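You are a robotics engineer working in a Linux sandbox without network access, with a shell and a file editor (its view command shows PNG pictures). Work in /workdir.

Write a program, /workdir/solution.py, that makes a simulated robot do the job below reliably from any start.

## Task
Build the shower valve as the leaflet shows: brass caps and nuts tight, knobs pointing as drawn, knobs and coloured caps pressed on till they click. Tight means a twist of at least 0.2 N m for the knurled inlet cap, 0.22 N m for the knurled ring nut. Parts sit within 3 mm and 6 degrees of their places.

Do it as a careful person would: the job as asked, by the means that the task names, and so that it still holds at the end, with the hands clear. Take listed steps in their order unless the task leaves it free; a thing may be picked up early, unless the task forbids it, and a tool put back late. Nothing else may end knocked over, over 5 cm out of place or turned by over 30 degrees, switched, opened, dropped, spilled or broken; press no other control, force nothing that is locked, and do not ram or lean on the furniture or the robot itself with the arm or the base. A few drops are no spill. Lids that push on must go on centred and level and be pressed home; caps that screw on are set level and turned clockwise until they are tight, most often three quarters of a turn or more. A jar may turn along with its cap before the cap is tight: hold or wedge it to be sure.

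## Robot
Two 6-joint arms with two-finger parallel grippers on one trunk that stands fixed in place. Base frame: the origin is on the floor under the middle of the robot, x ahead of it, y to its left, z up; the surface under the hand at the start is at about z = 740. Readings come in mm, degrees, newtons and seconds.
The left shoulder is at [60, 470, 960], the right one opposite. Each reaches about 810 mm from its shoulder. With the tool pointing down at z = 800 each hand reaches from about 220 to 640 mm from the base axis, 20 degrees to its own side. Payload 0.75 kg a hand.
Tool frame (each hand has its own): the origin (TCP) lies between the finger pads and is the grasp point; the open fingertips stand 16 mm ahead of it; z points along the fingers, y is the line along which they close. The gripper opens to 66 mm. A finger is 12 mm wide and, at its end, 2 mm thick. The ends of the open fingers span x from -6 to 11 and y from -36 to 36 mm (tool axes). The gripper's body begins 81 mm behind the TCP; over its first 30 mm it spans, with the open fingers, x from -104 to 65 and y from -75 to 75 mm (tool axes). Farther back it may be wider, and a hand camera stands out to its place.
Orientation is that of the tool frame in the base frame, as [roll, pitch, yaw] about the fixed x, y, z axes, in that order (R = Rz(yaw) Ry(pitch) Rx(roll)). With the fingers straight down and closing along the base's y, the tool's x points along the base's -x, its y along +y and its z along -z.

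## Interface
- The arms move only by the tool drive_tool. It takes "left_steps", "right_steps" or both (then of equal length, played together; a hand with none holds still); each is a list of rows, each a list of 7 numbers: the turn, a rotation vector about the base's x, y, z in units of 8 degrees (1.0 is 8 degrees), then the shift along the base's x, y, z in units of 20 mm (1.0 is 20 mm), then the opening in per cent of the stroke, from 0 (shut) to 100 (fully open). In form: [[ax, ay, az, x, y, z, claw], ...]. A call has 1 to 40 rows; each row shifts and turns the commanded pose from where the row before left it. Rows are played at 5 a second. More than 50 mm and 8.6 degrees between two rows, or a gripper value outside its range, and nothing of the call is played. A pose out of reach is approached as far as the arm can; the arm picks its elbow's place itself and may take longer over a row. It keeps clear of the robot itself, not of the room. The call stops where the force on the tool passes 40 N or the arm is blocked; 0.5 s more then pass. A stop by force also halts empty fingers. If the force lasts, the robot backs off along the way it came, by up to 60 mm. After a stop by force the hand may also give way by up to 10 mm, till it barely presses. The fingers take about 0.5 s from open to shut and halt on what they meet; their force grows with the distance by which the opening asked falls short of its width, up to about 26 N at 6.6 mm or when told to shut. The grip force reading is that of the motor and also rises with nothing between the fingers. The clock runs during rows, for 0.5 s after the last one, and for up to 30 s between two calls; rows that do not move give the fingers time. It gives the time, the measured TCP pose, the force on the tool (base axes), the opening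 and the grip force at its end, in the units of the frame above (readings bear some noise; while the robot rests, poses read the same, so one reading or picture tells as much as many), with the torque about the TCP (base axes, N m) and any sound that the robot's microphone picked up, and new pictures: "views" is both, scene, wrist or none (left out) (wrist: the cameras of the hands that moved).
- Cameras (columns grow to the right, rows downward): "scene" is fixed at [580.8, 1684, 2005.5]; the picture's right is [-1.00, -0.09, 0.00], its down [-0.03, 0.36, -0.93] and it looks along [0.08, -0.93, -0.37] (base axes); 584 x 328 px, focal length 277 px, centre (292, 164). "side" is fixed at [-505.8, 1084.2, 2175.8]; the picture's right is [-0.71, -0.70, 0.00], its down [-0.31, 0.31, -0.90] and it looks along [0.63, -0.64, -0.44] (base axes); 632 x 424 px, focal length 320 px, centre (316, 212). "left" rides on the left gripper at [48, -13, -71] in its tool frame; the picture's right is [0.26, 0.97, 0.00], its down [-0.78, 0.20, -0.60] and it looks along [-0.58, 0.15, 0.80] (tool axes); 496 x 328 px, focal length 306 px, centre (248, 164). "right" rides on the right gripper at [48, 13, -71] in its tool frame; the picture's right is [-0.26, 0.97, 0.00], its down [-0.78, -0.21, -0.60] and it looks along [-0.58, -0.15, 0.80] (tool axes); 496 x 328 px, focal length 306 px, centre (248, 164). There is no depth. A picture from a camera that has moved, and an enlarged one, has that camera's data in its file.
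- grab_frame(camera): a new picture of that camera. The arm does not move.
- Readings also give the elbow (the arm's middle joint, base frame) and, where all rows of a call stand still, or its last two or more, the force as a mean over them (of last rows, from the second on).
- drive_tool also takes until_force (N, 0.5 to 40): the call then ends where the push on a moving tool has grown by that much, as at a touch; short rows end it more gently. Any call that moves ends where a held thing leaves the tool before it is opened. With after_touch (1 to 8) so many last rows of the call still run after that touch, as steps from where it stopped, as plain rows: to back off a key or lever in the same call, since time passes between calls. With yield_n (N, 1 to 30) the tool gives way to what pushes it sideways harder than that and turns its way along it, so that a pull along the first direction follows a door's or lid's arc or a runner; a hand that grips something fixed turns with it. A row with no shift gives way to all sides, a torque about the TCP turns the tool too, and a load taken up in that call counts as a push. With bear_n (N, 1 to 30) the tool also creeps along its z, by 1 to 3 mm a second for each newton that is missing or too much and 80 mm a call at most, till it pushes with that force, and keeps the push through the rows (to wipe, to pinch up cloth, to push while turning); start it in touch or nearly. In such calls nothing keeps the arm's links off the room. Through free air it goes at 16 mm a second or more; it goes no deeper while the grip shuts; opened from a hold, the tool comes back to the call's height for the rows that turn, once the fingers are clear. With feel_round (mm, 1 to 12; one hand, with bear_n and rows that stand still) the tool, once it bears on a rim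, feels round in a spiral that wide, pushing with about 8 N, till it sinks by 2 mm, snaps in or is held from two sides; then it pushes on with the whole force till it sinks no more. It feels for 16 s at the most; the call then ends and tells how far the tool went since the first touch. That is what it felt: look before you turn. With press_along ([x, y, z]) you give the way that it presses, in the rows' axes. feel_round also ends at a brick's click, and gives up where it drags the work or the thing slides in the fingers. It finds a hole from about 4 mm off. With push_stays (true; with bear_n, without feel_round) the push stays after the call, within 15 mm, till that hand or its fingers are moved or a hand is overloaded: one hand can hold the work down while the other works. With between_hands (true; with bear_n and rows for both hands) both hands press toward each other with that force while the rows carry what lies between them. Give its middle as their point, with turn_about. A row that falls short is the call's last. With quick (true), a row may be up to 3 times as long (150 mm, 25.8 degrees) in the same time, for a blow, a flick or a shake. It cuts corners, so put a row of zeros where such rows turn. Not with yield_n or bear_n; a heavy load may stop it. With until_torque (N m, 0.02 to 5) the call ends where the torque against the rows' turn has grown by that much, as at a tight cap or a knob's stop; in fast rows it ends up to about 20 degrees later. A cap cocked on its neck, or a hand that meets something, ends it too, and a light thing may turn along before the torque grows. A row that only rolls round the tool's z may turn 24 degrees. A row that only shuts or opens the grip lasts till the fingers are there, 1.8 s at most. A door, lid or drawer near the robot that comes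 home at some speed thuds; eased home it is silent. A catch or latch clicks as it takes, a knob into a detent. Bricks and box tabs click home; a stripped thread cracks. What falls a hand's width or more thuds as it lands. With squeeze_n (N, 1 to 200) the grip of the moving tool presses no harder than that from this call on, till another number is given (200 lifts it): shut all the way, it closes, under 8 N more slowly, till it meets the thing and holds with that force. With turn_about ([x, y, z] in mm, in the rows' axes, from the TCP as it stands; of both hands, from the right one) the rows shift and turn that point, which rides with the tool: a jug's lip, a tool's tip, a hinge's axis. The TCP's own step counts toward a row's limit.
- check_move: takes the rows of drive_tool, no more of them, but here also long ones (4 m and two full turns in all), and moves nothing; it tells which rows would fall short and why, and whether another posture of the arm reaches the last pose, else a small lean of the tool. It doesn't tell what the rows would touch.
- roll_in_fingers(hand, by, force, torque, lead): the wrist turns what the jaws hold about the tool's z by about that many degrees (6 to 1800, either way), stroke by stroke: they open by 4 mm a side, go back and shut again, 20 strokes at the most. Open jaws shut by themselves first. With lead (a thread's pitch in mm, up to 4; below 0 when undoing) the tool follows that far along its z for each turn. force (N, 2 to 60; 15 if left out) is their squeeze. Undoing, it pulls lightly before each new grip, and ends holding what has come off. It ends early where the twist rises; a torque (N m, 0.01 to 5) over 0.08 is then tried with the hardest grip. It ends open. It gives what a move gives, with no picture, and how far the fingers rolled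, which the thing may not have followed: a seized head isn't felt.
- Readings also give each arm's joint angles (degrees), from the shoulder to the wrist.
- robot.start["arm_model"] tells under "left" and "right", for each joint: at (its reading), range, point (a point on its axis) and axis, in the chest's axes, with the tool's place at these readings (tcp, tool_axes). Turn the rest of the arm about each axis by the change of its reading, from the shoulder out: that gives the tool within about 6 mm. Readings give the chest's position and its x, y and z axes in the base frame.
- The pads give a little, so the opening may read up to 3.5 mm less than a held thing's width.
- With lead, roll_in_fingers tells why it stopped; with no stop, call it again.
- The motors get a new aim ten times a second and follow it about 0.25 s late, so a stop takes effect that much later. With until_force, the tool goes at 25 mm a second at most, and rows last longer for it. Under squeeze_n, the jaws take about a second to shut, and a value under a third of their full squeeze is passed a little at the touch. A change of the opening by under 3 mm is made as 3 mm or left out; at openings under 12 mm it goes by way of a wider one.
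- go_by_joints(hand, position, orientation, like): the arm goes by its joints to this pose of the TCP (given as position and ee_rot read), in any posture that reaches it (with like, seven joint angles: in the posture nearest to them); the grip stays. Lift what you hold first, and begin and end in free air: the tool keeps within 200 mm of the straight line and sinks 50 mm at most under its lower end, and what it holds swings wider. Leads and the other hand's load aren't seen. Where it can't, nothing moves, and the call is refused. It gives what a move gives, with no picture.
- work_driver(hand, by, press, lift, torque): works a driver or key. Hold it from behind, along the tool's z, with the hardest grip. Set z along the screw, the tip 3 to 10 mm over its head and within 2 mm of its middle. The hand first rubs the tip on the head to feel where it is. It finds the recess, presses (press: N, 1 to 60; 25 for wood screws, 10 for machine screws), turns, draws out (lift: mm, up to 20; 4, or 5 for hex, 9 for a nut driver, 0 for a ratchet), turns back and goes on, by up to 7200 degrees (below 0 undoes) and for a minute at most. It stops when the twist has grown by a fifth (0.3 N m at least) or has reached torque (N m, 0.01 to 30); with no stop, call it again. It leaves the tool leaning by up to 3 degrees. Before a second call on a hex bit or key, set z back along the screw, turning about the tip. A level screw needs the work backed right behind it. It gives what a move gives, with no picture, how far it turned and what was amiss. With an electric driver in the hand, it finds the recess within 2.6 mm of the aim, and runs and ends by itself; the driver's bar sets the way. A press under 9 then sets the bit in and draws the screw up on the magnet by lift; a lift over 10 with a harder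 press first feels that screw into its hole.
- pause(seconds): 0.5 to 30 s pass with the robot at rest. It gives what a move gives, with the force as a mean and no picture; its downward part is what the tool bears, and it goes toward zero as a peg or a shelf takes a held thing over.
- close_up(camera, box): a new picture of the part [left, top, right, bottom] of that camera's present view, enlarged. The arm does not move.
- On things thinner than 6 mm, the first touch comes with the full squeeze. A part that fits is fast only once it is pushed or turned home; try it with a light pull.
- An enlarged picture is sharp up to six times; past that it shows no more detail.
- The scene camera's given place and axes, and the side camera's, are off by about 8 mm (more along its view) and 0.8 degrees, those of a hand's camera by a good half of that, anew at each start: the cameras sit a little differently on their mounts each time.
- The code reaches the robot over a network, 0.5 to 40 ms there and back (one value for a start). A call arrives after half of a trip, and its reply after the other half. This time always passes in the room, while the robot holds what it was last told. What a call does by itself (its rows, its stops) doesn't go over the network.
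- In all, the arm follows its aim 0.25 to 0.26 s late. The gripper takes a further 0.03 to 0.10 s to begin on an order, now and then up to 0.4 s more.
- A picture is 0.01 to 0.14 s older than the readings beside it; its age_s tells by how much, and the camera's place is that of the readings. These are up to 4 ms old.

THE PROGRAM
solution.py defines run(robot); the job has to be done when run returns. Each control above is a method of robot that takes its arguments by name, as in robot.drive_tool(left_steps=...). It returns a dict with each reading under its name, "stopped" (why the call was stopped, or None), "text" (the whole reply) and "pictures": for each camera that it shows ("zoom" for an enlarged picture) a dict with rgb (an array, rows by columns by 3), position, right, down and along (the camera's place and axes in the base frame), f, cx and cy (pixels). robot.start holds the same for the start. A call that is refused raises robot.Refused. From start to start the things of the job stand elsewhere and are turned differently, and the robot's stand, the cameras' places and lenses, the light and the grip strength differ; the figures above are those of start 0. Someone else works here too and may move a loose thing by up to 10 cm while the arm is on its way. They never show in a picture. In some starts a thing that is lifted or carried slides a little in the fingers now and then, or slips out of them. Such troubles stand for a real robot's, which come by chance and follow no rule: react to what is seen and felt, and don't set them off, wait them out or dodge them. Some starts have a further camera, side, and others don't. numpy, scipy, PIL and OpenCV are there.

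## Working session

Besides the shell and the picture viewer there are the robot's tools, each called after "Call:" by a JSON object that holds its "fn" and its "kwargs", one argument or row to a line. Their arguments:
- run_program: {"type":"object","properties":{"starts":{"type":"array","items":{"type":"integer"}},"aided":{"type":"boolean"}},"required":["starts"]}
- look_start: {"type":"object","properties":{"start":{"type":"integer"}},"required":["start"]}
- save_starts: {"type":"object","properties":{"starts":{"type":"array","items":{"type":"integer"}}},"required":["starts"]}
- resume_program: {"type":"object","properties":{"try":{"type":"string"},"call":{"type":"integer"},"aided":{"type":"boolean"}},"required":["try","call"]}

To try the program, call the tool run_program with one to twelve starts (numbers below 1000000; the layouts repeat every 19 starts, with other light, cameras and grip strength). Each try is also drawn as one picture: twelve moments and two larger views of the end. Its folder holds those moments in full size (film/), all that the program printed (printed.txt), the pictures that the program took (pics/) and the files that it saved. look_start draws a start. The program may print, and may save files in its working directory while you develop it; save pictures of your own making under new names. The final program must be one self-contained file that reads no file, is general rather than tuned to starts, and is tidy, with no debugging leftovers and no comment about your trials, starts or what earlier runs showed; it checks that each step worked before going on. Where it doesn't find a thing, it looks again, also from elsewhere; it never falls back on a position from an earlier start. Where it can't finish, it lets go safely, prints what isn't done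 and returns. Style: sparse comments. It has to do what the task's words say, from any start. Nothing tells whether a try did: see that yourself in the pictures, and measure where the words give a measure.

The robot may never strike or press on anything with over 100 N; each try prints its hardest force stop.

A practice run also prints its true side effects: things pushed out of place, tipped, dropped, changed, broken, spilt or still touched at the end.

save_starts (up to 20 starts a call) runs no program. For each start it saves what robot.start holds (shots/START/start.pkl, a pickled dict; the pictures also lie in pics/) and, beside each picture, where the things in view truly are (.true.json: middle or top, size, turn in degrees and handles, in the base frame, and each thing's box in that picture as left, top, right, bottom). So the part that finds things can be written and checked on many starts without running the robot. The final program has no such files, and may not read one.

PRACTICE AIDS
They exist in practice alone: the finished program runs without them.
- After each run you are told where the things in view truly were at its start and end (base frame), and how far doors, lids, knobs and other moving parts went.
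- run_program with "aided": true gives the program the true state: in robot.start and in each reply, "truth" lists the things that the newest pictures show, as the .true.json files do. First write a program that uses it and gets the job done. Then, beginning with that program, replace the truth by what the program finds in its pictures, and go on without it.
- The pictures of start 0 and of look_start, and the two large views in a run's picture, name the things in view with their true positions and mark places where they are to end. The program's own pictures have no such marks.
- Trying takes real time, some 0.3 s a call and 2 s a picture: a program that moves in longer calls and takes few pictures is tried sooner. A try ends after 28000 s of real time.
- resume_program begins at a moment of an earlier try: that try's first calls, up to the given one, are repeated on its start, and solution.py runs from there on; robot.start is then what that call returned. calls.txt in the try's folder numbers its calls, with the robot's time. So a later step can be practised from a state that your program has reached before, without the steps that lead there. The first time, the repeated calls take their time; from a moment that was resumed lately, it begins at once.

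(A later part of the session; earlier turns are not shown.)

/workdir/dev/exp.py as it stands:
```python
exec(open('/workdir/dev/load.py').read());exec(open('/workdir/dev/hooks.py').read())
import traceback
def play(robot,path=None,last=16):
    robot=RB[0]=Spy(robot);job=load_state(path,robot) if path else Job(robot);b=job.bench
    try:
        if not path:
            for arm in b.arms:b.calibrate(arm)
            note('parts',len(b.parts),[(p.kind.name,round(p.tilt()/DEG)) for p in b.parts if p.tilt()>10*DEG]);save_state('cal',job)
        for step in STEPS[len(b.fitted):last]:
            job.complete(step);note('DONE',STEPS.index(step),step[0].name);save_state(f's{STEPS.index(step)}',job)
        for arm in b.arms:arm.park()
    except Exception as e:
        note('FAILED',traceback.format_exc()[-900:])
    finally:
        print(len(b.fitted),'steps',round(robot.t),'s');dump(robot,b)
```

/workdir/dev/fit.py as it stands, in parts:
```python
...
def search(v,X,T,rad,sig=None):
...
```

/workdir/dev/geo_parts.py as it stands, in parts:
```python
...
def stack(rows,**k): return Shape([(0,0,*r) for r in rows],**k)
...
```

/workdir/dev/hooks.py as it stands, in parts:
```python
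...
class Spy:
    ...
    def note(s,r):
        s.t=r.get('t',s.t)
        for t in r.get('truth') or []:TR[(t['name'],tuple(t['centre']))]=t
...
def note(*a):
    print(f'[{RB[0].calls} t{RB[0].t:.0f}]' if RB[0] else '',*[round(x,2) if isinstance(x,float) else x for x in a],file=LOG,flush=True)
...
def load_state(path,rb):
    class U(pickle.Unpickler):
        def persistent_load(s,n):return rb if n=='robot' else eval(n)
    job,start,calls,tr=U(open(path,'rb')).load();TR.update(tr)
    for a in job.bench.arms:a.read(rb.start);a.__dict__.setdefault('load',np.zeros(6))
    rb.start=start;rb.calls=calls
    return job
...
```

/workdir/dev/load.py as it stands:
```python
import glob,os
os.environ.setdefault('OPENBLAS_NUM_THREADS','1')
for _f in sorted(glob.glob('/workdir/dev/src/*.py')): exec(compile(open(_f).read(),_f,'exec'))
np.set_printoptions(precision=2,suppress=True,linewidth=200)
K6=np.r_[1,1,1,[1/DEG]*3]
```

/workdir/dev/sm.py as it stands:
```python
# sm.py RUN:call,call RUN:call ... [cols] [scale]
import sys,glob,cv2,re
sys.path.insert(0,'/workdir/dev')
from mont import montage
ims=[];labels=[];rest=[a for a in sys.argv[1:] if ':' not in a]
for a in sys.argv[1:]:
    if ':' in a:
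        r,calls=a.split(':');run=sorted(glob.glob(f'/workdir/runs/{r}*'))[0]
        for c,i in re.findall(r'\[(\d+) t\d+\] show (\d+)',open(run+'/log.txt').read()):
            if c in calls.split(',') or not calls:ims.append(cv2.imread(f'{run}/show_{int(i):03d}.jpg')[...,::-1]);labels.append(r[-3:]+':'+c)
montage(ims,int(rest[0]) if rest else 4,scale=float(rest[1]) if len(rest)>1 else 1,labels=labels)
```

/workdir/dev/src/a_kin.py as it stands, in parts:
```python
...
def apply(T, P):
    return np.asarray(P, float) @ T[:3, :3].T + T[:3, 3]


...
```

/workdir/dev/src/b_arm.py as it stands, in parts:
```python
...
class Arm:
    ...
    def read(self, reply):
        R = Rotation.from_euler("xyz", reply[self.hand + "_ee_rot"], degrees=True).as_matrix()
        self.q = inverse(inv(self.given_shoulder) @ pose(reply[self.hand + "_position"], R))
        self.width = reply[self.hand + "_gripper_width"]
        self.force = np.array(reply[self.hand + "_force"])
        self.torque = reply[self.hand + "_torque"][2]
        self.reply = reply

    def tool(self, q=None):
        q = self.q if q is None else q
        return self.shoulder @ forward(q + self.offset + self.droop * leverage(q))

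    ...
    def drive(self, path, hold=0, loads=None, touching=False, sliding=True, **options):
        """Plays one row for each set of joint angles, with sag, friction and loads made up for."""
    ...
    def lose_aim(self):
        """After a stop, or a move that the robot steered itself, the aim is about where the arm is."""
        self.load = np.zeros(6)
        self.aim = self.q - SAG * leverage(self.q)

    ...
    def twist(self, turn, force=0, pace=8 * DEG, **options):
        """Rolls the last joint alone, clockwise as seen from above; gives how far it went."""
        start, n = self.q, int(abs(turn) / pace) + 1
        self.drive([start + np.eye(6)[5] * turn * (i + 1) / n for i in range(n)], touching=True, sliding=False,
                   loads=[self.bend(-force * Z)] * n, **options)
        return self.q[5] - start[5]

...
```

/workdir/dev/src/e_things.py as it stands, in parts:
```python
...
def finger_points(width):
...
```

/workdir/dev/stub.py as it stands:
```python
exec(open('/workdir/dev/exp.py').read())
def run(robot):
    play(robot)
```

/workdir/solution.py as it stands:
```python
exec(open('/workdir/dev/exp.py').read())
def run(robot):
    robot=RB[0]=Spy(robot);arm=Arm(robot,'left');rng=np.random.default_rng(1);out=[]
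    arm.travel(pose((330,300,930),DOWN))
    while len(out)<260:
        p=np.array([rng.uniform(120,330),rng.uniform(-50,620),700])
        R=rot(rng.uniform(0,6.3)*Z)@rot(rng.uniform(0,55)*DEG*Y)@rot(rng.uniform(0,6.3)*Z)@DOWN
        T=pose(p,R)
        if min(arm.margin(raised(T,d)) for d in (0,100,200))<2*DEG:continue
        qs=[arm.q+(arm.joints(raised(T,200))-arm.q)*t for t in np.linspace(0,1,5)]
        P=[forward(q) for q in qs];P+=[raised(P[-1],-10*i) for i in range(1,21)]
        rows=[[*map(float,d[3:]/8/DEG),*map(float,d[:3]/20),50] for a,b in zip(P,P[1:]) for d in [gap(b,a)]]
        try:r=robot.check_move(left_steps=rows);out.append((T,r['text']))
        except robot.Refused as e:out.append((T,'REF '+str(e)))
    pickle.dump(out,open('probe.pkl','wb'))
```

Call:
{"fn": "run_program", "kwargs": {
  "starts": [0]
}}

```text
start 0: the program ran to its end; ended at 12 s after 261 calls; force stops 0; side effects: none; picture: runs/028_start0/film.png
truly, at the start (base frame, mm): shower valve body middle [539.0, 18.0, 770.0], turned -92.0 degrees; check valve insert middle [612.0, 268.0, 760.0], turned -109.0 degrees; chrome sleeve middle [545.0, -147.0, 768.0], turned -163.0 degrees; chrome sleeve middle [495.0, -403.0, 770.0], turned -62.0 degrees; thermostat cartridge middle [494.0, 434.0, 780.0], turned -14.0 degrees; flow cartridge middle [569.0, 376.0, 780.0], turned -69.0 degrees; stop ring middle [586.0, 438.0, 753.0], turned 95.0 degrees; cover plate middle [573.0, -285.0, 760.0], turned -90.0 degrees; knurled inlet cap middle [551.0, 187.0, 756.0], turned 146.0 degrees; knurled ring nut middle [463.0, 189.0, 753.0], turned -31.0 degrees; knurled ring nut middle [375.0, 443.0, 756.0], turned 85.0 degrees; lever knob middle [386.0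, -305.0, 764.0], turned -125.0 degrees; valve parts board middle [480.0, 325.0, 744.0], turned -90.0 degrees; valve trim board middle [483.0, -285.0, 748.0], turned -90.0 degrees; green plug middle [674.0, 399.0, 754.0], turned -90.0 degrees; green plug middle [674.0, 357.0, 754.0], turned -90.0 degrees
truly, at the end (base frame, mm): shower valve body middle [539.0, 18.0, 770.0], turned -92.0 degrees; check valve insert middle [612.0, 268.0, 760.0], turned -109.0 degrees; chrome sleeve middle [545.0, -147.0, 768.0], turned -163.0 degrees; chrome sleeve middle [495.0, -403.0, 770.0], turned -62.0 degrees; thermostat cartridge middle [494.0, 434.0, 780.0], turned -14.0 degrees; flow cartridge middle [569.0, 376.0, 780.0], turned -69.0 degrees; stop ring middle [586.0, 438.0, 753.0], turned 95.0 degrees; cover plate middle [573.0, -285.0, 760.0], turned -90.0 degrees; knurled inlet cap middle [551.0, 187.0, 756.0], turned 146.0 degrees; knurled ring nut middle [463.0, 189.0, 753.0], turned -31.0 degrees; knurled ring nut middle [375.0, 443.0, 756.0], turned 85.0 degrees; temperature knob middle [500.0, -255.0, 764.0], turned -99.0 degrees; lever knob middle [386.0, -305.0, 764.0], turned -125.0 degrees; valve parts board middle [480.0, 325.0, 744.0], turned -90.0 degrees; valve trim board middle [483.0, -285.0, 748.0], turned -90.0 degrees; green plug middle [674.0, 357.0, 754.0], turned -90.0 degrees
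```

```bash
cd /workdir/dev; cat > /tmp/a.py <<'E'
exec(open('/workdir/dev/load.py').read())
import pickle,re
out=pickle.load(open('/workdir/runs/028_start0/probe.pkl','rb'))
for T,t in out[:4]:print(T[:3,3],t[:330])
res=[]
for T,t in out:
    m=re.findall(r"row (\d+): ([^;]*); short by ([\d.]+) mm and ([\d.]+)",t)
    res.append((T,m))
import collections
print(collections.Counter(m[0][1] if m else None for T,m in res))
print(collections.Counter(int(m[0][0]) if m else None for T,m in res))
E
python /tmp/a.py
```

```text
[227.48 586.81 700.  ] every row is in reach
[215.23  39.81 700.  ] left hand would fall short: row 12, 13, 14, 15, 16, 17, 18, 19, 20, 21, 22, 23, 24 (row 12: the arm would meet the robot's body; short by 10.0 mm and 0.0 degrees; no clear posture reaches the last pose from here)
[277.58 137.87 700.  ] left hand would fall short: row 10, 11, 12, 13, 14, 15, 16, 17, 18, 19, 20, 21, 22, 23, 24 (row 10: the arm would meet the robot's body; short by 11.0 mm and 0.0 degrees; no clear posture reaches the last pose from here)
[312.63 -23.47 700.  ] left hand would fall short: row 3, 4, 5, 6, 7, 8, 9, 10, 11, 12, 13, 14, 15, 16, 17, 18, 19, 20, 21, 22, 23, 24 (row 3: the arm would meet the other arm; short by 37.0 mm and 15.0 degrees; no clear posture reaches the last pose from here; it does with the tool turned by [-8.0, 13.0, -2.0] degrees about the base axes)
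Counter({"the arm would meet the robot's body": 147, None: 96, 'the arm would meet the other arm': 17})
Counter({None: 96, 10: 32, 11: 22, 4: 19, 9: 19, 12: 16, 14: 9, 13: 8, 3: 7, 8: 6, 17: 4, 15: 4, 19: 4, 21: 3, 7: 3, 18: 2, 22: 2, 6: 2, 24: 1, 5: 1})
```

```bash
cd /workdir/dev; cat >> /tmp/a.py <<'E'
print()
pts=np.vstack([finger_points(33),HOUSING,HOUSING-(0,0,30)])
data=[]
for T,m in res:
    if m and 'other' in m[0][1]:continue
    n=int(m[0][0]) if m else 25
    if n<6:continue
    data.append((T,900-10*(n-5)))   # last ok z
def pred(T,X0,Z0,Y0,pts):
    P=apply(T,pts);P=P[(P[:,0]<X0)&(abs(P[:,1])<Y0)]
    return max(700,700+Z0-P[:,2].min()) if len(P) else 700
best=[]
for X0 in range(150,300,5):
  for Z0 in range(740,830,5):
    for Y0 in (400,450,500,550,600,700):
      e=np.array([pred(T,X0,Z0,Y0,pts)-(z-5 if z>700 else 700) for T,z in data])
      best.append((np.minimum(abs(e),30).mean(),X0,Z0,Y0))
best.sort();print(best[:5])
_,X0,Z0,Y0=best[0]
for T,z in data:
    p=pred(T,X0,Z0,Y0,pts)
    if abs(p-z+5)>14:print(T[:2,3].round(),T[:3,2].round(2),T[:3,0].round(2),z,round(p))
E
python /tmp/a.py | tail -n +8 | head -70
```

```text
[(np.float64(9.619398308229783), 175, 825, 600), (np.float64(9.799614288285975), 175, 825, 550), (np.float64(9.84993385628348), 175, 825, 500), (np.float64(10.036630699407171), 175, 825, 450), (np.float64(10.084204663624183), 180, 825, 550)]
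[215.  40.] [ 0.16 -0.11 -0.98] [ 0.5   0.87 -0.02] 830 808
[278. 138.] [ 0.81 -0.07 -0.59] [ 0.55 -0.27  0.79] 850 873
[227. 292.] [-0.    0.14 -0.99] [0.89 0.46 0.06] 740 761
[263. 477.] [-0.25 -0.65 -0.72] [ 0.78 -0.57  0.25] 700 758
[179.  94.] [ 0.44  0.54 -0.72] [0.61 0.41 0.68] 840 849
[259. 115.] [-0.03  0.2  -0.98] [0.8 0.6 0.1] 740 754
[265.  70.] [ 0. -0. -1.] [ 0.53  0.85 -0.  ] 700 744
[192. 314.] [-0.27 -0.77 -0.58] [ 0.94 -0.35  0.03] 870 843
[238. 210.] [-0.15  0.53 -0.84] [0.58 0.73 0.36] 700 781
[153. 588.] [-0.27 -0.39 -0.88] [ 0.34 -0.89  0.29] 830 847
[247. -27.] [ 0.55 -0.26 -0.79] [0.75 0.57 0.34] 810 834
[222. 202.] [ 0.33  0.33 -0.89] [0.45 0.77 0.45] 830 808
[260.  58.] [ 0.38 -0.14 -0.91] [-0.83 -0.49 -0.27] 710 792
[220. 209.] [ 0.18  0.16 -0.97] [0.19 0.96 0.19] 830 800
[155. 563.] [-0.36 -0.56 -0.75] [ 0.93 -0.26 -0.26] 880 851
[270. 596.] [-0.06  0.63 -0.78] [ 0.99 -0.03 -0.1 ] 780 799
[289. 132.] [ 0.48  0.5  -0.72] [ 0.84 -0.04  0.54] 820 837
[209. -33.] [-0.32 -0.57 -0.75] [ 0.12 -0.81  0.57] 830 805
[198. 169.] [ 0.06  0.3  -0.95] [ 0.86 -0.5  -0.1 ] 840 819
[219. 534.] [-0.26 -0.3  -0.92] [ 0.4   0.83 -0.39] 800 745
[234. 354.] [ 0.25  0.31 -0.92] [0.94 0.14 0.31] 770 802
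[179. 387.] [-0.66  0.22 -0.72] [-0.16 -0.98 -0.16] 850 827
[217. 411.] [-0.24  0.27 -0.93] [ 0.87  0.49 -0.08] 740 760
[269. 534.] [ 0.08 -0.59 -0.8 ] [-0.33 -0.78  0.54] 700 744
[217. 127.] [-0.36  0.07 -0.93] [-0.41 -0.91  0.09] 800 721
[273. 458.] [ 0.2   0.72 -0.66] [ 0.97 -0.23  0.04] 810 832
[276. 523.] [-0.23  0.26 -0.94] [ 0.88  0.47 -0.08] 700 715
[165. 349.] [ 0.57  0.17 -0.81] [0.39 0.81 0.44] 880 846
[147. 604.] [-0.32  0.64 -0.7 ] [0.06 0.75 0.66] 870 835
[218. 407.] [-0.06 -0.63 -0.77] [ 0.12  0.76 -0.63] 850 806
[262. 580.] [-0.04 -0.38 -0.93] [ 1.    0.05 -0.06] 730 740
[203. 554.] [-0.29 -0.03 -0.96] [-0.12  0.99  0.01] 830 792
[237. 163.] [-0.36  0.03 -0.93] [-0.65  0.71  0.28] 700 714
[247.  90.] [-0.12  0.42 -0.9 ] [0.42 0.84 0.33] 700 772
[218.  59.] [-0.28  0.28 -0.92] [-0.73  0.55  0.39] 780 739
[202. 154.] [-0.77 -0.18 -0.62] [-0.24  0.97  0.02] 810 700
[199. 536.] [-0.04  0.43 -0.9 ] [0.18 0.89 0.42] 870 826
[159.  11.] [-0.52 -0.25 -0.82] [ 0.19  0.9  -0.39] 830 849
[145. 109.] [-0.75 -0.29 -0.6 ] [ 0.31 -0.95  0.07] 870 850
[201. 115.] [ 0.29  0.42 -0.86] [ 0.87 -0.49  0.06] 850 830
[202. 338.] [-0.37 -0.22 -0.9 ] [ 0.55  0.73 -0.4 ] 840 778
[209. 589.] [-0.25  0.23 -0.94] [-0.08 -0.97 -0.22] 840 770
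[130. 350.] [ 0.38  0.19 -0.91] [0.78 0.46 0.42] 890 840
[251. 339.] [ 0.15  0.37 -0.92] [-0.89  0.46  0.04] 760 779
[262.  58.] [ 0.66  0.41 -0.63] [ 0.73 -0.17  0.66] 840 874
[230. 311.] [-0.22 -0.28 -0.93] [-0.96  0.22  0.16] 700 715
[263. 395.] [ 0.13  0.3  -0.94] [0.48 0.81 0.33] 700 781
[247. 432.] [ 0.52  0.58 -0.63] [ 0.81 -0.56  0.15] 880 847
[230. 214.] [ 0.21  0.51 -0.83] [-0.81  0.57  0.14] 820 797
[187. 326.] [-0.15 -0.76 -0.64] [ 0.15 -0.65  0.74] 870 848
[145. 563.] [-0.35 -0.55 -0.76] [-0.49  0.8  -0.35] 890 850
[210. 278.] [-0.52  0.15 -0.84] [ 0.57  0.8  -0.21] 700 719
[244.  59.] [-0.13 -0.16 -0.98] [ 0.97 -0.23 -0.1 ] 730 750
[237. 200.] [ 0.17  0.36 -0.92] [-0.3  -0.87 -0.4 ] 810 788
[231. 565.] [-0.2  -0.36 -0.91] [-0.65 -0.64  0.4 ] 700 731
[161.  20.] [-0.58 -0.14 -0.8 ] [ 0.21  0.92 -0.32] 830 850
[211. 147.] [ 0.09  0.72 -0.69] [-0.89 -0.26 -0.39] 810 827
[246.   5.] [ 0.04  0.02 -1.  ] [-0.89 -0.45 -0.04] 700 759
[199. 420.] [-0.73 -0.26 -0.64] [-0.64  0.6   0.48] 810 700
[278. 337.] [ 0.53  0.51 -0.67] [-0.85  0.35 -0.41] 760 823
[224. 104.] [ 0.16 -0.05 -0.99] [-0.31  0.95 -0.09] 820 797
[210. 297.] [-0.42  0.29 -0.86] [-0.51 -0.86 -0.04] 820 731
[225. 149.] [ 0.36  0.39 -0.85] [ 0.57 -0.81 -0.13] 840 813
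[195. 515.] [-0.17 -0.48 -0.86] [ 0.86 -0.5   0.12] 850 807
[229.  -6.] [-0.14 -0.26 -0.96] [-0.74  0.66 -0.07] 700 754
[305. 100.] [ 0.77  0.23 -0.6 ] [ 0.23 -0.97 -0.09] 780 827
[236. 194.] [ 0.  0. -1.] [0.52 0.85 0.  ] 780 759
[203.  29.] [ 0.   -0.02 -1.  ] [ 0.42  0.91 -0.01] 840 819
[257. 167.] [ 0.63  0.29 -0.72] [-0.58 -0.44 -0.69] 810 822
```

```bash
cd /workdir/dev; cat > /tmp/b.py <<'E'
exec(open('/workdir/dev/load.py').read())
import pickle,re
from scipy.optimize import differential_evolution,least_squares
out=pickle.load(open('/workdir/runs/028_start0/probe.pkl','rb'))
Ts=[];zs=[]
for T,t in out:
    m=re.findall(r"row (\d+): ([^;]*); short by ([\d.]+) mm and ([\d.]+)",t)
    if m and 'other' in m[0][1]:continue
    n=int(m[0][0]) if m else 25
    if n<6:continue
    Ts.append(T);zs.append(900-10*(n-5))
Ts=np.array(Ts);zs=np.array(zs,float);hit=zs>700
ok=Ts.copy();ok[:,2,3]=zs;bad=Ts[hit].copy();bad[:,2,3]=zs[hit]-10
def room(x,T):
    X0,Z0,Y0=x[:3];S=x[3:].reshape(-1,4)
    S=np.vstack([S,S*(1,-1,1,1)])
    P=S[:,:3]@T[:,:3,:3].transpose(0,2,1)+T[:,None,:3,3]
    d=np.stack([P[...,0]-X0,abs(P[...,1])-Y0,P[...,2]-Z0],-1)
    return (norm(np.maximum(d,0),axis=-1)+np.minimum(d.max(-1),0)-S[:,3]).min(1)
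def res(x):return np.r_[np.minimum(room(x,ok),0),np.maximum(room(x,bad),0)]
rng=np.random.default_rng(0);B=[]
for i in range(40):
    x=np.r_[180,780,600,0,0,0,30,-70,0,-100,50,40,0,-100,50,0,40,-100,50,0,0,-50,40]+rng.normal(size=23)*20
    r=least_squares(res,x,loss='soft_l1',f_scale=2,max_nfev=80);B.append((r.cost,r.x))
B.sort(key=lambda b:b[0])
for c,x in B[:4]:print(round(c),x[:3],x[3:].reshape(-1,4).round().tolist(),np.sort(abs(res(x)))[-5:])
E
python /tmp/b.py
```

```text
519 [176.81 830.96 620.39] [[1.0, 34.0, -1.0, 11.0], [-82.0, -27.0, -110.0, 10.0], [48.0, 6.0, -91.0, 11.0], [-8.0, 32.0, -90.0, 24.0], [-1.0, 43.0, -46.0, 23.0]] [19.98 22.86 25.26 26.35 38.32]
519 [175.85 830.03 636.58] [[1.0, 33.0, -1.0, 12.0], [-82.0, 28.0, -110.0, 10.0], [48.0, -7.0, -91.0, 12.0], [-2.0, 40.0, -49.0, 28.0], [-7.0, -7.0, -55.0, 9.0]] [19.82 22.9  24.11 26.42 38.37]
519 [180.5  832.77 623.75] [[-2.0, -35.0, 3.0, 5.0], [-81.0, 27.0, -108.0, 7.0], [49.0, -3.0, -89.0, 8.0], [-2.0, 38.0, -49.0, 24.0], [-10.0, 6.0, -62.0, 18.0]] [21.04 22.28 24.22 26.1  37.53]
520 [177.88 830.91 620.99] [[-1.0, -35.0, 2.0, 8.0], [-82.0, 27.0, -109.0, 9.0], [48.0, -6.0, -90.0, 10.0], [17.0, 15.0, -121.0, 20.0], [-1.0, 38.0, -49.0, 27.0]] [20.67 22.39 24.78 26.01 37.69]
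```

```bash
cd /workdir/dev; cat >> /tmp/b.py <<'E'
x=B[0][1]
r1=room(x,ok);r2=room(x,bad)
print('ok but model hits');
for T,r in zip(ok,r1):
    if r<-6:print(T[:3,3].round(),T[:3,2].round(2),T[:3,0].round(2),round(r))
print('bad but model free')
for T,r in zip(bad,r2):
    if r>6:print(T[:3,3].round(),T[:3,2].round(2),T[:3,0].round(2),round(r))
E
python /tmp/b.py | tail -n +5
```

```text
ok but model hits
[198. 169. 840.] [ 0.06  0.3  -0.95] [ 0.86 -0.5  -0.1 ] -6
bad but model free
[192. 314. 860.] [-0.27 -0.77 -0.58] [ 0.94 -0.35  0.03] 13
[155. 563. 870.] [-0.36 -0.56 -0.75] [ 0.93 -0.26 -0.26] 8
[270. 596. 770.] [-0.06  0.63 -0.78] [ 0.99 -0.03 -0.1 ] 12
[179. 387. 840.] [-0.66  0.22 -0.72] [-0.16 -0.98 -0.16] 16
[273. 458. 800.] [ 0.2   0.72 -0.66] [ 0.97 -0.23  0.04] 9
[165. 349. 870.] [ 0.57  0.17 -0.81] [0.39 0.81 0.44] 16
[147. 604. 860.] [-0.32  0.64 -0.7 ] [0.06 0.75 0.66] 10
[199. 536. 860.] [-0.04  0.43 -0.9 ] [0.18 0.89 0.42] 23
[130. 350. 880.] [ 0.38  0.19 -0.91] [0.78 0.46 0.42] 38
[247. 432. 870.] [ 0.52  0.58 -0.63] [ 0.81 -0.56  0.15] 25
[187. 326. 860.] [-0.15 -0.76 -0.64] [ 0.15 -0.65  0.74] 26
[145. 563. 880.] [-0.35 -0.55 -0.76] [-0.49  0.8  -0.35] 20
[195. 515. 840.] [-0.17 -0.48 -0.86] [ 0.86 -0.5   0.12] 16
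[228. 586. 850.] [ 0.05  0.69 -0.73] [-0.71  0.54  0.45] 12
```

```bash
cd /workdir/dev; cp stub.py ../solution.py; cat > /tmp/c.py <<'E'
import re,glob,collections,numpy as np,sys
R=collections.defaultdict(list)
for f in sorted(glob.glob(f'/workdir/runs/{sys.argv[1]}_start*/log.txt')):
    for l in open(f):
        m=re.search(r'MEASURE ([a-z ]+) \[(.*?)\] (\S+) (\S+) (\S+) \[(.*?)\] (.*)',l)
        if m:R[m[1]].append((f.split('start')[1].split('/')[0],*map(float,m[2].split()),float(m[3]),float(m[4]),float(m[5]),*map(float,m[6].split()),m[7]!='[]'))
for k,v in R.items():
    for pres in (True,False):
        a=np.array([x[1:-1] for x in v if x[-1]==pres])
        if len(a):
            a[:,0]=abs(a[:,0])
            print(f'{k:22s}',pres,len(a),'x y z tilt yaw met c1 e1 c2 e2');print('    ',a.min(0).round(2).tolist());print('    ',a.max(0).round(2).tolist())
E
python /tmp/c.py 026
```

```text
check valve            True 41 x y z tilt yaw met c1 e1 c2 e2
     [101.24, -0.67, 25.82, 0.26, -60.27, 0.3, 0.44, 0.75, 0.29, 0.42]
     [102.76, 0.79, 35.04, 6.76, 149.82, 0.52, 0.85, 0.91, 0.75, 0.9]
check valve            False 8 x y z tilt yaw met c1 e1 c2 e2
     [100.89, 1.04, 26.8, 0.91, 0.0, 0.05, -0.98, 0.04, -0.71, -0.02]
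     [101.91, 2.58, 38.9, 2.75, 0.15, 0.13, -0.79, 0.42, -0.38, 0.11]
inlet cap              True 26 x y z tilt yaw met c1 e1 c2 e2
     [101.56, -0.49, 29.89, 0.09, -74.66, 0.27, 0.44, 0.72, 0.0, 0.0]
     [102.41, 0.97, 34.94, 2.22, 135.19, 0.46, 0.88, 0.92, 0.94, 0.65]
thermostat cartridge   True 13 x y z tilt yaw met c1 e1 c2 e2
     [37.69, -0.63, 34.33, 0.16, -0.32, 0.37, 0.39, 0.6, 0.52, 0.54]
     [38.57, 0.68, 37.82, 1.59, 5.16, 0.52, 0.67, 0.76, 0.67, 0.63]
flow cartridge         True 11 x y z tilt yaw met c1 e1 c2 e2
     [37.0, -0.56, 34.25, 0.09, -3.78, 0.43, 0.67, 0.61, 0.62, 0.51]
     [38.36, 0.3, 38.82, 1.34, 4.73, 0.5, 0.75, 0.73, 0.77, 0.74]
flow cartridge         False 8 x y z tilt yaw met c1 e1 c2 e2
     [37.53, -0.42, 24.95, 1.01, -1.35, 0.11, -0.81, 0.21, -0.98, 0.02]
     [38.43, 0.75, 34.12, 4.52, 2.27, 0.2, -0.59, 0.35, -0.78, 0.16]
ring nut               True 24 x y z tilt yaw met c1 e1 c2 e2
     [37.44, -0.84, 50.97, 0.17, -75.15, 0.2, 0.47, 0.51, 0.56, 0.44]
     [38.49, 0.9, 56.36, 2.9, 166.51, 0.37, 0.95, 0.77, 0.8, 0.63]
ring nut               False 1 x y z tilt yaw met c1 e1 c2 e2
     [37.42, 0.23, 56.56, 0.7, -0.02, 0.08, -0.19, 0.41, -0.46, -0.07]
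     [37.42, 0.23, 56.56, 0.7, -0.02, 0.08, -0.19, 0.41, -0.46, -0.07]
stop ring              True 6 x y z tilt yaw met c1 e1 c2 e2
     [37.53, -0.36, 77.74, 0.34, -101.45, 0.31, 0.89, 0.58, 0.86, 0.63]
     [38.37, 0.58, 78.08, 0.82, 105.04, 0.35, 0.98, 0.82, 0.92, 0.69]
sleeve                 True 12 x y z tilt yaw met c1 e1 c2 e2
     [36.34, -1.06, 34.01, 0.28, -179.85, 0.31, 0.0, 0.85, 0.0, 0.82]
     [39.16, 1.11, 35.53, 1.12, 150.04, 0.45, 0.0, 1.01, 0.0, 0.95]
cover plate            True 6 x y z tilt yaw met c1 e1 c2 e2
     [0.01, -1.64, 47.55, 0.11, -0.68, 0.46, 0.34, 0.33, -0.14, 0.55]
     [1.44, 0.84, 48.33, 0.34, 0.26, 0.64, 0.46, 0.55, 0.36, 0.71]
temperature knob       True 12 x y z tilt yaw met c1 e1 c2 e2
     [37.11, -0.62, 80.57, 0.18, -1.23, 0.22, 0.79, 0.63, 0.54, 0.39]
     [39.29, 1.11, 82.71, 1.21, 0.75, 0.35, 0.92, 0.79, 0.91, 0.63]
lever knob             True 38 x y z tilt yaw met c1 e1 c2 e2
     [36.82, -1.08, 67.72, 0.32, -1.77, 0.15, 0.76, 0.31, 0.51, 0.13]
     [39.02, 0.96, 82.62, 8.94, 12.13, 0.45, 0.85, 0.73, 0.83, 0.61]
lever knob             False 1 x y z tilt yaw met c1 e1 c2 e2
     [38.15, -1.31, 71.27, 0.88, -1.98, 0.08, -0.41, 0.12, -0.65, 0.08]
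     [38.15, -1.31, 71.27, 0.88, -1.98, 0.08, -0.41, 0.12, -0.65, 0.08]
red cap                True 10 x y z tilt yaw met c1 e1 c2 e2
     [37.34, -0.69, 105.0, 1.48, -164.73, 0.36, 0.77, 0.82, 0.5, 0.32]
     [38.35, 0.44, 107.29, 3.02, 146.38, 0.49, 0.9, 0.98, 0.74, 0.86]
blue cap               True 6 x y z tilt yaw met c1 e1 c2 e2
     [37.62, 0.02, 105.16, 1.34, -164.86, 0.4, 0.94, 0.96, 0.67, 0.62]
     [38.32, 0.48, 107.05, 2.86, 104.97, 0.57, 0.98, 0.99, 0.89, 0.79]
blue cap               False 10 x y z tilt yaw met c1 e1 c2 e2
     [37.48, -0.76, 99.88, 0.66, -0.01, 0.05, -0.98, 0.0, -0.98, 0.16]
     [38.38, 1.7, 106.23, 2.84, 0.49, 0.5, 0.97, 0.97, 0.88, 0.76]
```

```bash
cd /workdir/dev; python sm.py 026_start101:487,503 3 0.8
```

```text
(no output)
```

View /tmp/m.png

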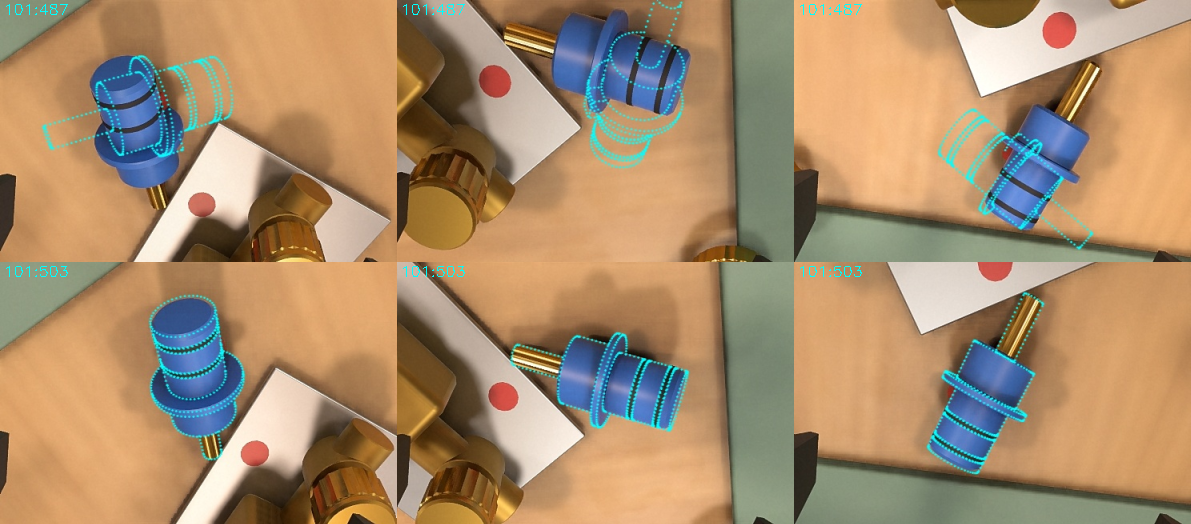

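```bash
cd /workdir/dev; for s in 95 96 97 98 99; do echo == $s; grep -E "TROUBLE|SEARCH|HEARD|press|screw" ../runs/026_start$s/log.txt | sed 's/^\[\([0-9]*\) t[0-9]*\]/\1/;s/w[0-9.]*//g' | grep -v HEARD | cut -c1-130; done | head -75
```

```text
== 95
129 press 2:34.1F10 8:32.6F16 14:30.4F18 18:27.5F19 22:26.5F33
175 press 2:34.9F10 8:32.7F14 14:31.6F25 18:31.5F23 22:31.2F22 26:31.1F32
192 press 2:31.2F13 8:31.1F15 14:31.0F20 18:31.2F19 22:31.2F27 26:31.1F26 30:31.1F34
208 press 2:30.8F8 8:30.8F14 14:30.9F22 18:30.9F23 22:30.9F27 26:31.0F30
213 TROUBLE the check valve is not home
234 TROUBLE the grip on the check valve failed
253 press 2:30.6F13 8:30.6F14 14:30.6F16 18:30.6F23 22:30.5F30
270 press 2:30.2F14 8:29.9F18 14:29.8F18 18:29.8F24 22:29.8F26 26:29.9F27 30:29.9F30
287 press 2:29.4F12 8:29.4F16 14:28.7F21 18:28.8F23 22:28.7F26 26:28.7F27 30:28.7F29
292 TROUBLE the check valve is not home
312 press 2:27.9F5 8:27.9F19 14:27.9F18 18:28.0F21 22:28.0F23 26:27.9F31
411 scre 275T0.03F6 550T0.02F6 824T0.03F3 1085T-0.16F1 0.16 0.21 0.22 0.25 0.20 0.24 0.21 0.26 0.27 1103T-0.18F0 0.25 0.22 0.24 0.
531 scre 275T0.06F0 549T0.05F2 823T0.08F4 1097T0.15F2 1101T-0.12F3 0.16 0.19 0.21 0.21 0.25 0.31 
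580 press 2:37.0F14 8:35.7F16 14:35.6F22 18:35.7F24 22:35.7F31
633 press 2:39.2F14 8:39.3F17 14:39.1F21 18:38.9F31
647 press 2:38.7F9 8:38.8F17 14:36.9F19 18:35.5F30
715 scre 274T0.01F4 549T0.07F6 824T0.08F5 1097T-0.19F1 0.28 0.34 
814 scre 44T-0.03F1 0.03 0.04 0.04 0.05 0.07 0.04 0.02 0.02 -0.01 349T0.05F7 623T0.06F2 898T-0.01F2 1093T-0.06F2 0.24 0.28 0.32 
1002 press 2:82.2F9 8:81.2F16snap 14:81.2F25 18:81.1F20 22:81.0F31
1020 TROUBLE a part slipped out of the fingers
1068 press 2:82.3F8 8:82.1F16 14:81.1F24snap 18:81.0F24 22:81.0F31
1113 press 2:106.5F12snap 8:106.4F19 14:106.4F20 18:106.4F19 22:106.3F24 26:106.3F34
1151 press 2:107.1F13 8:106.9F19 14:106.8F22 18:106.0F27snap 22:106.0F29
== 96
148 press 2:33.6F10 8:30.9F13 14:26.1F16 18:25.9F23 22:25.9F29 26:26.0F32
169 TROUBLE the check valve is no longer here it as
182 SEARCH check valve 0
254 press 2:32.5F14 8:32.4F18 14:31.2F21 18:29.5F22 22:27.2F24 26:27.2F36
327 scre 274T0.02F2 549T0.02F2 823T0.01F1 1081T-0.11F1 0.17 0.20 0.20 0.18 0.22 0.27 0.26 0.30 
415 scre 274T0.01F1 548T0.05F1 823T0.08F7 1097T0.05F3 1143T-0.07F3 0.12 0.20 0.21 0.21 0.20 0.19 0.29 0.27 0.19 1164T-0.17F2 0.27 
462 press 2:37.9F8 8:37.5F17 14:35.2F26 18:35.3F33
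511 press 2:36.9F12 8:36.8F20 14:35.7F29 18:35.8F25 22:35.8F30
597 scre 274T0.09F6 549T0.06F2 823T0.06F4 908T-0.05F1 0.04 0.07 0.02 0.09 0.05 0.06 0.09 0.06 0.05 1159T-0.39F1 0.41 
676 scre 274T0.08F1 549T0.04F2 823T0.03F4 1097T0.11F6 1113T-0.11F2 0.23 0.25 0.28 0.36 
845 press 2:83.5F13 8:82.6F24snap 14:82.6F30
890 press 2:83.6F15 8:83.5F19 14:82.6F24snap 18:82.6F25 22:82.7F28 26:82.6F36
929 press 2:107.8F17snap 8:107.9F26 14:107.8F33
971 press 2:107.6F18snap 8:107.7F22 14:107.7F20 18:107.7F26 22:107.6F33
== 97
116 press 2:33.7F11 8:32.4F18 14:29.0F17 18:26.9F26 22:26.7F30
172 press 2:34.3F7 8:32.1F19 14:32.0F18 18:29.7F20 22:26.5F20 26:26.3F34
260 scre 274T0.04F1 548T0.03F4 822T0.05F3 1095T0.15F3 1106T-0.15F0 0.17 0.24 0.17 0.20 0.17 0.22 0.25 0.22 0.28 1124T-0.13F2 0.34 
424 scre 275T0.04F1 549T0.06F4 823T0.08F4 1095T-0.15F0 0.16 0.18 0.17 0.17 0.17 0.24 0.21 0.25 0.24 1114T-0.28F2 0.18 0.16 0.13 0.
465 TROUBLE the thermostat cartridge does not sit right
483 press 2:37.8F16 8:36.1F17 14:35.7F23 18:35.7F30
501 TROUBLE the grip on the flo cartridge failed
551 press 2:35.6F18 8:35.6F19 14:35.5F26 18:35.6F28 22:35.6F34
612 scre 275T0.05F7 549T0.04F2 823T0.04F1 1082T-0.16F1 0.36 
673 scre 275T0.05F7 549T0.06F4 823T0.05F5 1097T-0.06F2 0.27 0.32 
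847 press 2:83.1F17 8:83.0F19 14:81.7F24snap 18:81.7F24 22:81.6F29 26:81.6F31
890 press 2:83.0F8 8:82.0F19snap 14:82.0F20 18:81.9F28 22:81.9F29 26:81.9F38
929 press 2:106.9F12snap 8:106.9F20 14:106.9F26 18:106.9F25 22:106.8F34
969 press 2:108.0F13 8:107.0F16snap 14:106.9F21 18:107.0F22 22:106.9F34
== 98
127 press 2:32.8F13 8:32.2F19 14:30.7F18 18:28.4F18 22:26.5F22 26:26.5F25 30:26.4F31
181 press 2:32.9F10 8:30.9F18 14:30.2F20 18:29.9F22 22:29.8F26 26:29.6F31
197 press 2:29.8F11 8:27.2F16 14:26.5F23 18:26.5F21 22:26.5F25 26:26.4F33
212 press 2:26.8F10 8:26.6F18 14:26.6F20 18:26.5F23 22:26.5F30
304 scre 275T0.00F2 549T0.04F4 824T0.01F2 1083T-0.15F1 0.16 0.18 0.22 0.21 0.23 0.16 0.19 0.28 0.22 1102T-0.25F1 0.27 0.27 0.23 0.
397 scre 274T0.01F2 549T0.05F1 823T0.01F2 1098T0.03F5 1142T-0.12F3 0.18 0.18 0.20 0.24 0.22 0.27 0.27 0.28 0.28 1163T-0.17F1 0.26 
446 press 2:35.7F11 8:35.4F22 14:35.4F26 18:35.4F26 22:35.3F33
501 press 2:39.7F15 8:39.5F22 14:35.2F20 18:35.0F25 22:35.0F29 26:34.9F35
567 scre 274T0.02F6 549T0.04F4 823T0.03F5 1085T-0.21F1 0.54 
630 scre 274T0.05F1 549T0.02F6 823T0.06F0 1096T-0.30F1 0.41 
804 press 2:82.4F15 8:82.2F20 14:81.4F27snap 18:81.4F25 22:81.3F25 26:81.3F31
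848 press 2:82.3F14 8:81.2F20snap 14:81.1F19 18:81.2F18 22:81.1F29 26:80.9F32
888 press 2:107.3F17 8:106.4F21snap 14:106.4F26 18:106.3F30
910 TROUBLE the grip on the blue cap failed
936 TROUBLE the grip on the blue cap failed
962 TROUBLE the grip on the blue cap failed
988 TROUBLE the grip on the blue cap failed
1014 TROUBLE the grip on the blue cap failed
1040 TROUBLE the grip on the blue cap failed
1066 TROUBLE the grip on the blue cap failed
```

```bash
cd /workdir/dev; for s in 95 96 97 98 99 100 101; do echo == $s $(python - <<E
import pickle
L=pickle.load(open('/workdir/runs/026_start$s/log.pkl','rb'))
import numpy as np
print([round(float(np.percentile([m[h+'_finger_force'] for c,m in L['moves'] if h+'_finger_force' in m],95)),1) for h in('left','right')])
E
); grep -E " screw " ../runs/026_start$s/log.txt | sed 's/^\[\([0-9]*\) t[0-9]*\] screw/\1/;s/ [2-8][0-9][0-9]T[-0-9.]*F[0-9]*w[0-9.]*//g;s/ 0\./ /g' | cut -c1-230; done
```

```text
== 95 [25.3, 25.3]
411 1085T-0.16F1w26.3 16 21 22 25 20 24 21 26 27 1103T-0.18F0w26.5 25 22 24 28 25 26 27 27 27 1124T-0.20F1w26.5 28 32 
531 1097T0.15F2w26.3 1101T-0.12F3w26.3 16 19 21 21 25 31 
715 1097T-0.19F1w39.0 28 34 
814 44T-0.03F1w39.0 03 04 04 05 07 04 02 02 -0.01 1093T-0.06F2w39.0 24 28 32 
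== 96 [33.3, 33.3]
327 1081T-0.11F1w26.2 17 20 20 18 22 27 26 30 
415 1097T0.05F3w26.2 1143T-0.07F3w26.2 12 20 21 21 20 19 29 27 19 1164T-0.17F2w26.2 27 31 
597 908T-0.05F1w38.9 04 07 02 09 05 06 09 06 05 1159T-0.39F1w39.2 41 
676 1097T0.11F6w39.2 1113T-0.11F2w38.9 23 25 28 36 
== 97 [27.3, 27.4]
260 1095T0.15F3w26.1 1106T-0.15F0w26.1 17 24 17 20 17 22 25 22 28 1124T-0.13F2w26.5 34 
424 1095T-0.15F0w26.1 16 18 17 17 17 24 21 25 24 1114T-0.28F2w26.9 18 16 13 07 06 13 19 21 23 1130T-0.26F3w26.1 14 16 17 16 15 17 14 17 15 1158T-0.20F2w26.1 22 21 23 25 28 25 32 
612 1082T-0.16F1w39.0 36 
673 1097T-0.06F2w39.0 27 32 
== 98 [25.4, 25.2]
304 1083T-0.15F1w26.3 16 18 22 21 23 16 19 28 22 1102T-0.25F1w26.4 27 27 23 27 29 30 
397 1098T0.03F5w26.4 1142T-0.12F3w26.3 18 18 20 24 22 27 27 28 28 1163T-0.17F1w26.4 26 27 25 29 29 28 32 
567 1085T-0.21F1w39.4 54 
630 1096T-0.30F1w38.9 41 
== 99 [33.3, 33.2]
346 1098T0.07F1w26.2 1116T-0.17F4w26.2 21 20 22 20 22 21 27 24 24 1134T-0.17F2w26.2 30 
466 1097T-0.05F3w26.9 19 24 25 28 25 25 24 23 16 1122T-0.17F2w26.2 23 22 24 24 28 27 29 28 33 
628 1084T-0.18F0w38.9 27 32 
731 1093T-0.15F4w38.9 28 31 36 thud
== 100 [29.3, 29.2]
396 1097T0.07F5w26.3 1109T-0.09F1w26.2 17 23 16 20 26 25 25 23 23 1128T-0.16F1w26.4 31 
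== 101 [33.3, 33.0]
309 1087T-0.08F1w26.8 18 14 04 10 19 15 18 16 19 1114T-0.22F2w26.3 24 20 22 24 21 23 26 22 23 1129T-0.23F1w26.8 26 21 24 22 21 01 09 18 19 1146T-0.21F2w26.8 27 24 23 23 22 20 16 05 07 1162T-0.17F2w26.8 30 
429 1099T0.05F4w26.1 1150T-0.09F1w26.3 16 18 19 16 20 24 22 24 22 1174T-0.24F1w26.3 24 21 22 22 20 22 25 25 30 
672 1094T-0.23F2w39.1 36 
735 1087T-0.10F1w39.4 32 
```

```bash
cd /workdir/dev; grep -E "STOP|STATE s[12] " ../runs/026_start95/log.txt | head -4 | cut -c1-100; grep -E "STOP|STATE s[12] " ../runs/026_start101/log.txt | head -3| cut -c1-100; cat > ../solution.py <<'E'
exec(open('/workdir/dev/exp.py').read())
def run(robot):
    s=101 if abs(robot.start['left_finger_force'])>30 else 95
    robot=RB[0]=Spy(robot);job=load_state(f'/workdir/runs/026_start{s}/state_s1.pkl',robot);b=job.bench
    r=robot.pause(seconds=.5)
    for a in b.arms:a.read(r);a.lose_aim()
    arm=max(b.arms,key=lambda a:r[a.hand+'_finger_force']);arm.claw=0;q0=arm.q[5]
    def state(tag):
        T=[arm.torque]
        for i in range(3):arm.drive([],hold=1,touching=True);T.append(arm.torque)
        r=robot.grab_frame(camera=arm.hand)
        y=[t['yaw'] for t in r['truth'] if 'inlet' in t['name'] and norm(np.subtract(t['centre'],arm.tool()[:3,3])[:2])<20]
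        note(tag,round((arm.q[5]-q0)/DEG,1),y,T[0],round(np.mean(T[1:]),3),arm.width,arm.reply[arm.hand+'_finger_force'],arm.force)
    state('start')
    for i in range(24):
        arm.twist(4*DEG);state('+')
    for i in range(14):
        arm.twist(-3*DEG);state('-')
E
```

```text
[317 t439] STATE s1 call 317
[373 t541] STOP drive_tool stopped in row 35 (left hand): the torque grew by the amount asked; the c
[389 t556] STOP drive_tool stopped in row 3 (left hand): the torque grew by the amount asked; the co
[407 t570] STOP drive_tool stopped in row 3 (left hand): the torque grew by the amount asked; the co
[184 t308] STATE s1 call 184
[238 t404] STOP drive_tool stopped in row 35 (left hand): the torque grew by the amount asked; the c
[254 t419] STOP drive_tool stopped in row 3 (left hand): the torque grew by the amount asked; the co
```

Call:
{"fn": "resume_program", "kwargs": {
  "try": "026_start95",
  "call": 373,
  "aided": true
}}

```text
start 95: the program crashed; ended at 621 s after 136 calls; force stops 0; side effects: none; picture: runs/029_start95/film.png
truly, at the start (base frame, mm): shower valve body middle [539.0, 18.0, 770.0], turned -92.0 degrees; check valve insert middle [612.0, 268.0, 760.0], turned -109.0 degrees; chrome sleeve middle [545.0, -147.0, 768.0], turned -163.0 degrees; chrome sleeve middle [495.0, -403.0, 770.0], turned -62.0 degrees; thermostat cartridge middle [494.0, 434.0, 780.0], turned -14.0 degrees; flow cartridge middle [569.0, 376.0, 780.0], turned -69.0 degrees; stop ring middle [586.0, 438.0, 753.0], turned 95.0 degrees; cover plate middle [573.0, -285.0, 760.0], turned -90.0 degrees; knurled inlet cap middle [627.0, 192.0, 754.0], turned -141.0 degrees; knurled inlet cap middle [551.0, 187.0, 756.0], turned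 146.0 degrees; knurled ring nut middle [463.0, 189.0, 753.0], turned -31.0 degrees; knurled ring nut middle [375.0, 443.0, 756.0], turned 85.0 degrees; temperature knob middle [500.0, -255.0, 764.0], turned -99.0 degrees; lever knob middle [386.0, -305.0, 764.0], turned -125.0 degrees; valve parts board middle [480.0, 325.0, 744.0], turned -90.0 degrees; valve trim board middle [483.0, -285.0, 748.0], turned -90.0 degrees
truly, at the end (base frame, mm): shower valve body middle [393.0, 61.0, 770.0], turned -98.0 degrees; chrome sleeve middle [545.0, -147.0, 768.0], turned -163.0 degrees; check valve insert middle [374.0, -39.0, 779.0], turned 55.0 degrees; chrome sleeve middle [495.0, -403.0, 770.0], turned -62.0 degrees; thermostat cartridge middle [494.0, 434.0, 780.0], turned -14.0 degrees; flow cartridge middle [569.0, 376.0, 780.0], turned -69.0 degrees; cover plate middle [573.0, -285.0, 760.0], turned -90.0 degrees; knurled inlet cap middle [627.0, 192.0, 754.0], turned -141.0 degrees; knurled inlet cap middle [402.0, 162.0, 782.0], turned 137.0 degrees; knurled ring nut middle [460.0, 194.0, 754.0], turned -35.0 degrees; knurled ring nut middle [375.0, 443.0, 756.0], turned 85.0 degrees; temperature knob middle [500.0, -255.0, 764.0], turned -99.0 degrees; lever knob middle [386.0, -305.0, 764.0], turned -125.0 degrees; valve parts board middle [480.0, 325.0, 744.0], turned -90.0 degrees; valve trim board middle [483.0, -285.0, 748.0], turned -90.0 degrees; green plug middle [674.0, 357.0, 754.0], turned -90.0 degrees
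Traceback (most recent call last):
  File "solution.py", line 18, in run
    arm.twist(-3*DEG);state('-')
    ~~~~~~~~~^^^^^^^^
  File "/workdir/dev/src/b_arm.py", line 163, in twist
    self.drive([start + np.eye(6)[5] * turn * (i + 1) / n for i in range(n)], touching=True, sliding=False,
    ~~~~~~~~~~^^^^^^^^^^^^^^^^^^^^^^^^^^^^^^^^^^^^^^^^^^^^^^^^^^^^^^^^^^^^^^^^^^^^^^^^^^^^^^^^^^^^^^^^^^^^^
  File "/workdir/dev/src/b_arm.py", line 103, in drive
    raise Trouble("a part slipped out of the fingers")
<run_path>.Trouble: a part slipped out of the fingers
```

```bash
cd /workdir/dev; ./lg 029_start95 zzz 100
```

```text
322 start 0.0 [151] -0.06 -0.04 26.3 24.7 [0.7 0.4 0.3]
327 + 3.2 [148] 0.22 0.09 26.3 25.0 [-0.1 0.9 -0.1]
332 + 6.1 [146] 0.22 0.12 26.3 25.1 [-1. -0.3 0.4]
337 + 8.9 [144] 0.22 0.14 26.3 24.9 [-0.1 -1.5 0.5]
342 + 11.5 [142] 0.29 0.13 26.3 24.8 [1.3 -0.8 0.8]
347 + 14.1 [140] 0.22 0.18 26.5 24.9 [-0.3 -2. -0.5]
352 + 16.6 [139] 0.27 0.19 26.5 24.7 [1.1 -1.3 1.3]
357 + 18.8 [137] 0.24 0.21 26.5 24.8 [0.9 -2.5 0.5]
362 + 20.8 [136] 0.29 0.22 26.5 24.6 [0.4 -1.3 0.4]
367 + 23.1 [135] 0.29 0.2 26.5 25.2 [-0.9 -0.1 1.4]
372 + 25.4 [134] 0.31 0.24 26.5 24.5 [1.4 -1.5 -0.2]
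377 + 27.6 [133] 0.27 0.23 26.5 25.2 [0.8 -0.2 -0.2]
382 + 29.5 [132] 0.27 0.24 26.5 25.0 [2.2 -0.7 -0.2]
387 + 32.2 [132] 0.1 0.08 26.5 24.5 [1.6 -1.6 0.]
392 + 34.8 [132] 0.07 0.11 26.3 25.2 [1.5 -1.4 -0.4]
397 + 37.2 [132] 0.17 0.14 26.0 25.1 [0.9 -1.8 0.]
402 + 39.5 [132] 0.22 0.2 25.7 25.6 [1.5 -1.3 -0.7]
407 + 41.4 [132] 0.23 0.22 25.7 25.1 [1.1 -1.7 -0.5]
412 + 43.4 [132] 0.25 0.24 25.7 24.2 [1.4 -1. 0.1]
417 + 45.4 [132] 0.27 0.25 25.7 25.2 [0.5 -1.3 -0.1]
422 + 47.7 [132] 0.17 0.13 25.2 25.0 [2. -1.8 -0.2]
427 + 50.1 [132] 0.07 0.07 25.0 24.9 [1.5 -1.7 -0.8]
432 + 52.3 [132] 0.22 0.2 24.7 24.4 [0.2 -2.3 0.1]
437 + 55.7 [132] -0.02 -0.04 23.9 25.2 [1.6 -2.9 -0.4]
442 + 58.7 [132] 0.04 0.03 23.4 25.6 [1.3 -1.8 -0.4]
447 - 55.3 [134] -0.12 -0.07 23.1 25.2 [1.5 -0.1 -0.5]
452 - 51.9 [135] -0.15 -0.05 22.9 25.2 [1. -0.4 0.4]
453 STOP drive_tool stopped in row 1 (left hand): the held thing left the tool; the commanded pose i
```

```bash
cd /workdir/dev; python - <<'E'
s=open('/workdir/solution.py').read()
s=s[:s.index("    for i in range(24)")]+'''    for tq in (0.2,0.22,0.26,0.3,0.4):
        r=robot.roll_in_fingers(hand=arm.hand,by=60,force=60,torque=tq,lead=1.5)
        arm.read(r);arm.lose_aim();arm.claw=100*arm.width/66
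        note(tq,[l for l in r['text'].split('\\n') if not l.startswith(('left_','right_','chest'))]);state('roll')
'''
open('/workdir/solution.py','w').write(s)
E
```

```text
(no output)
```

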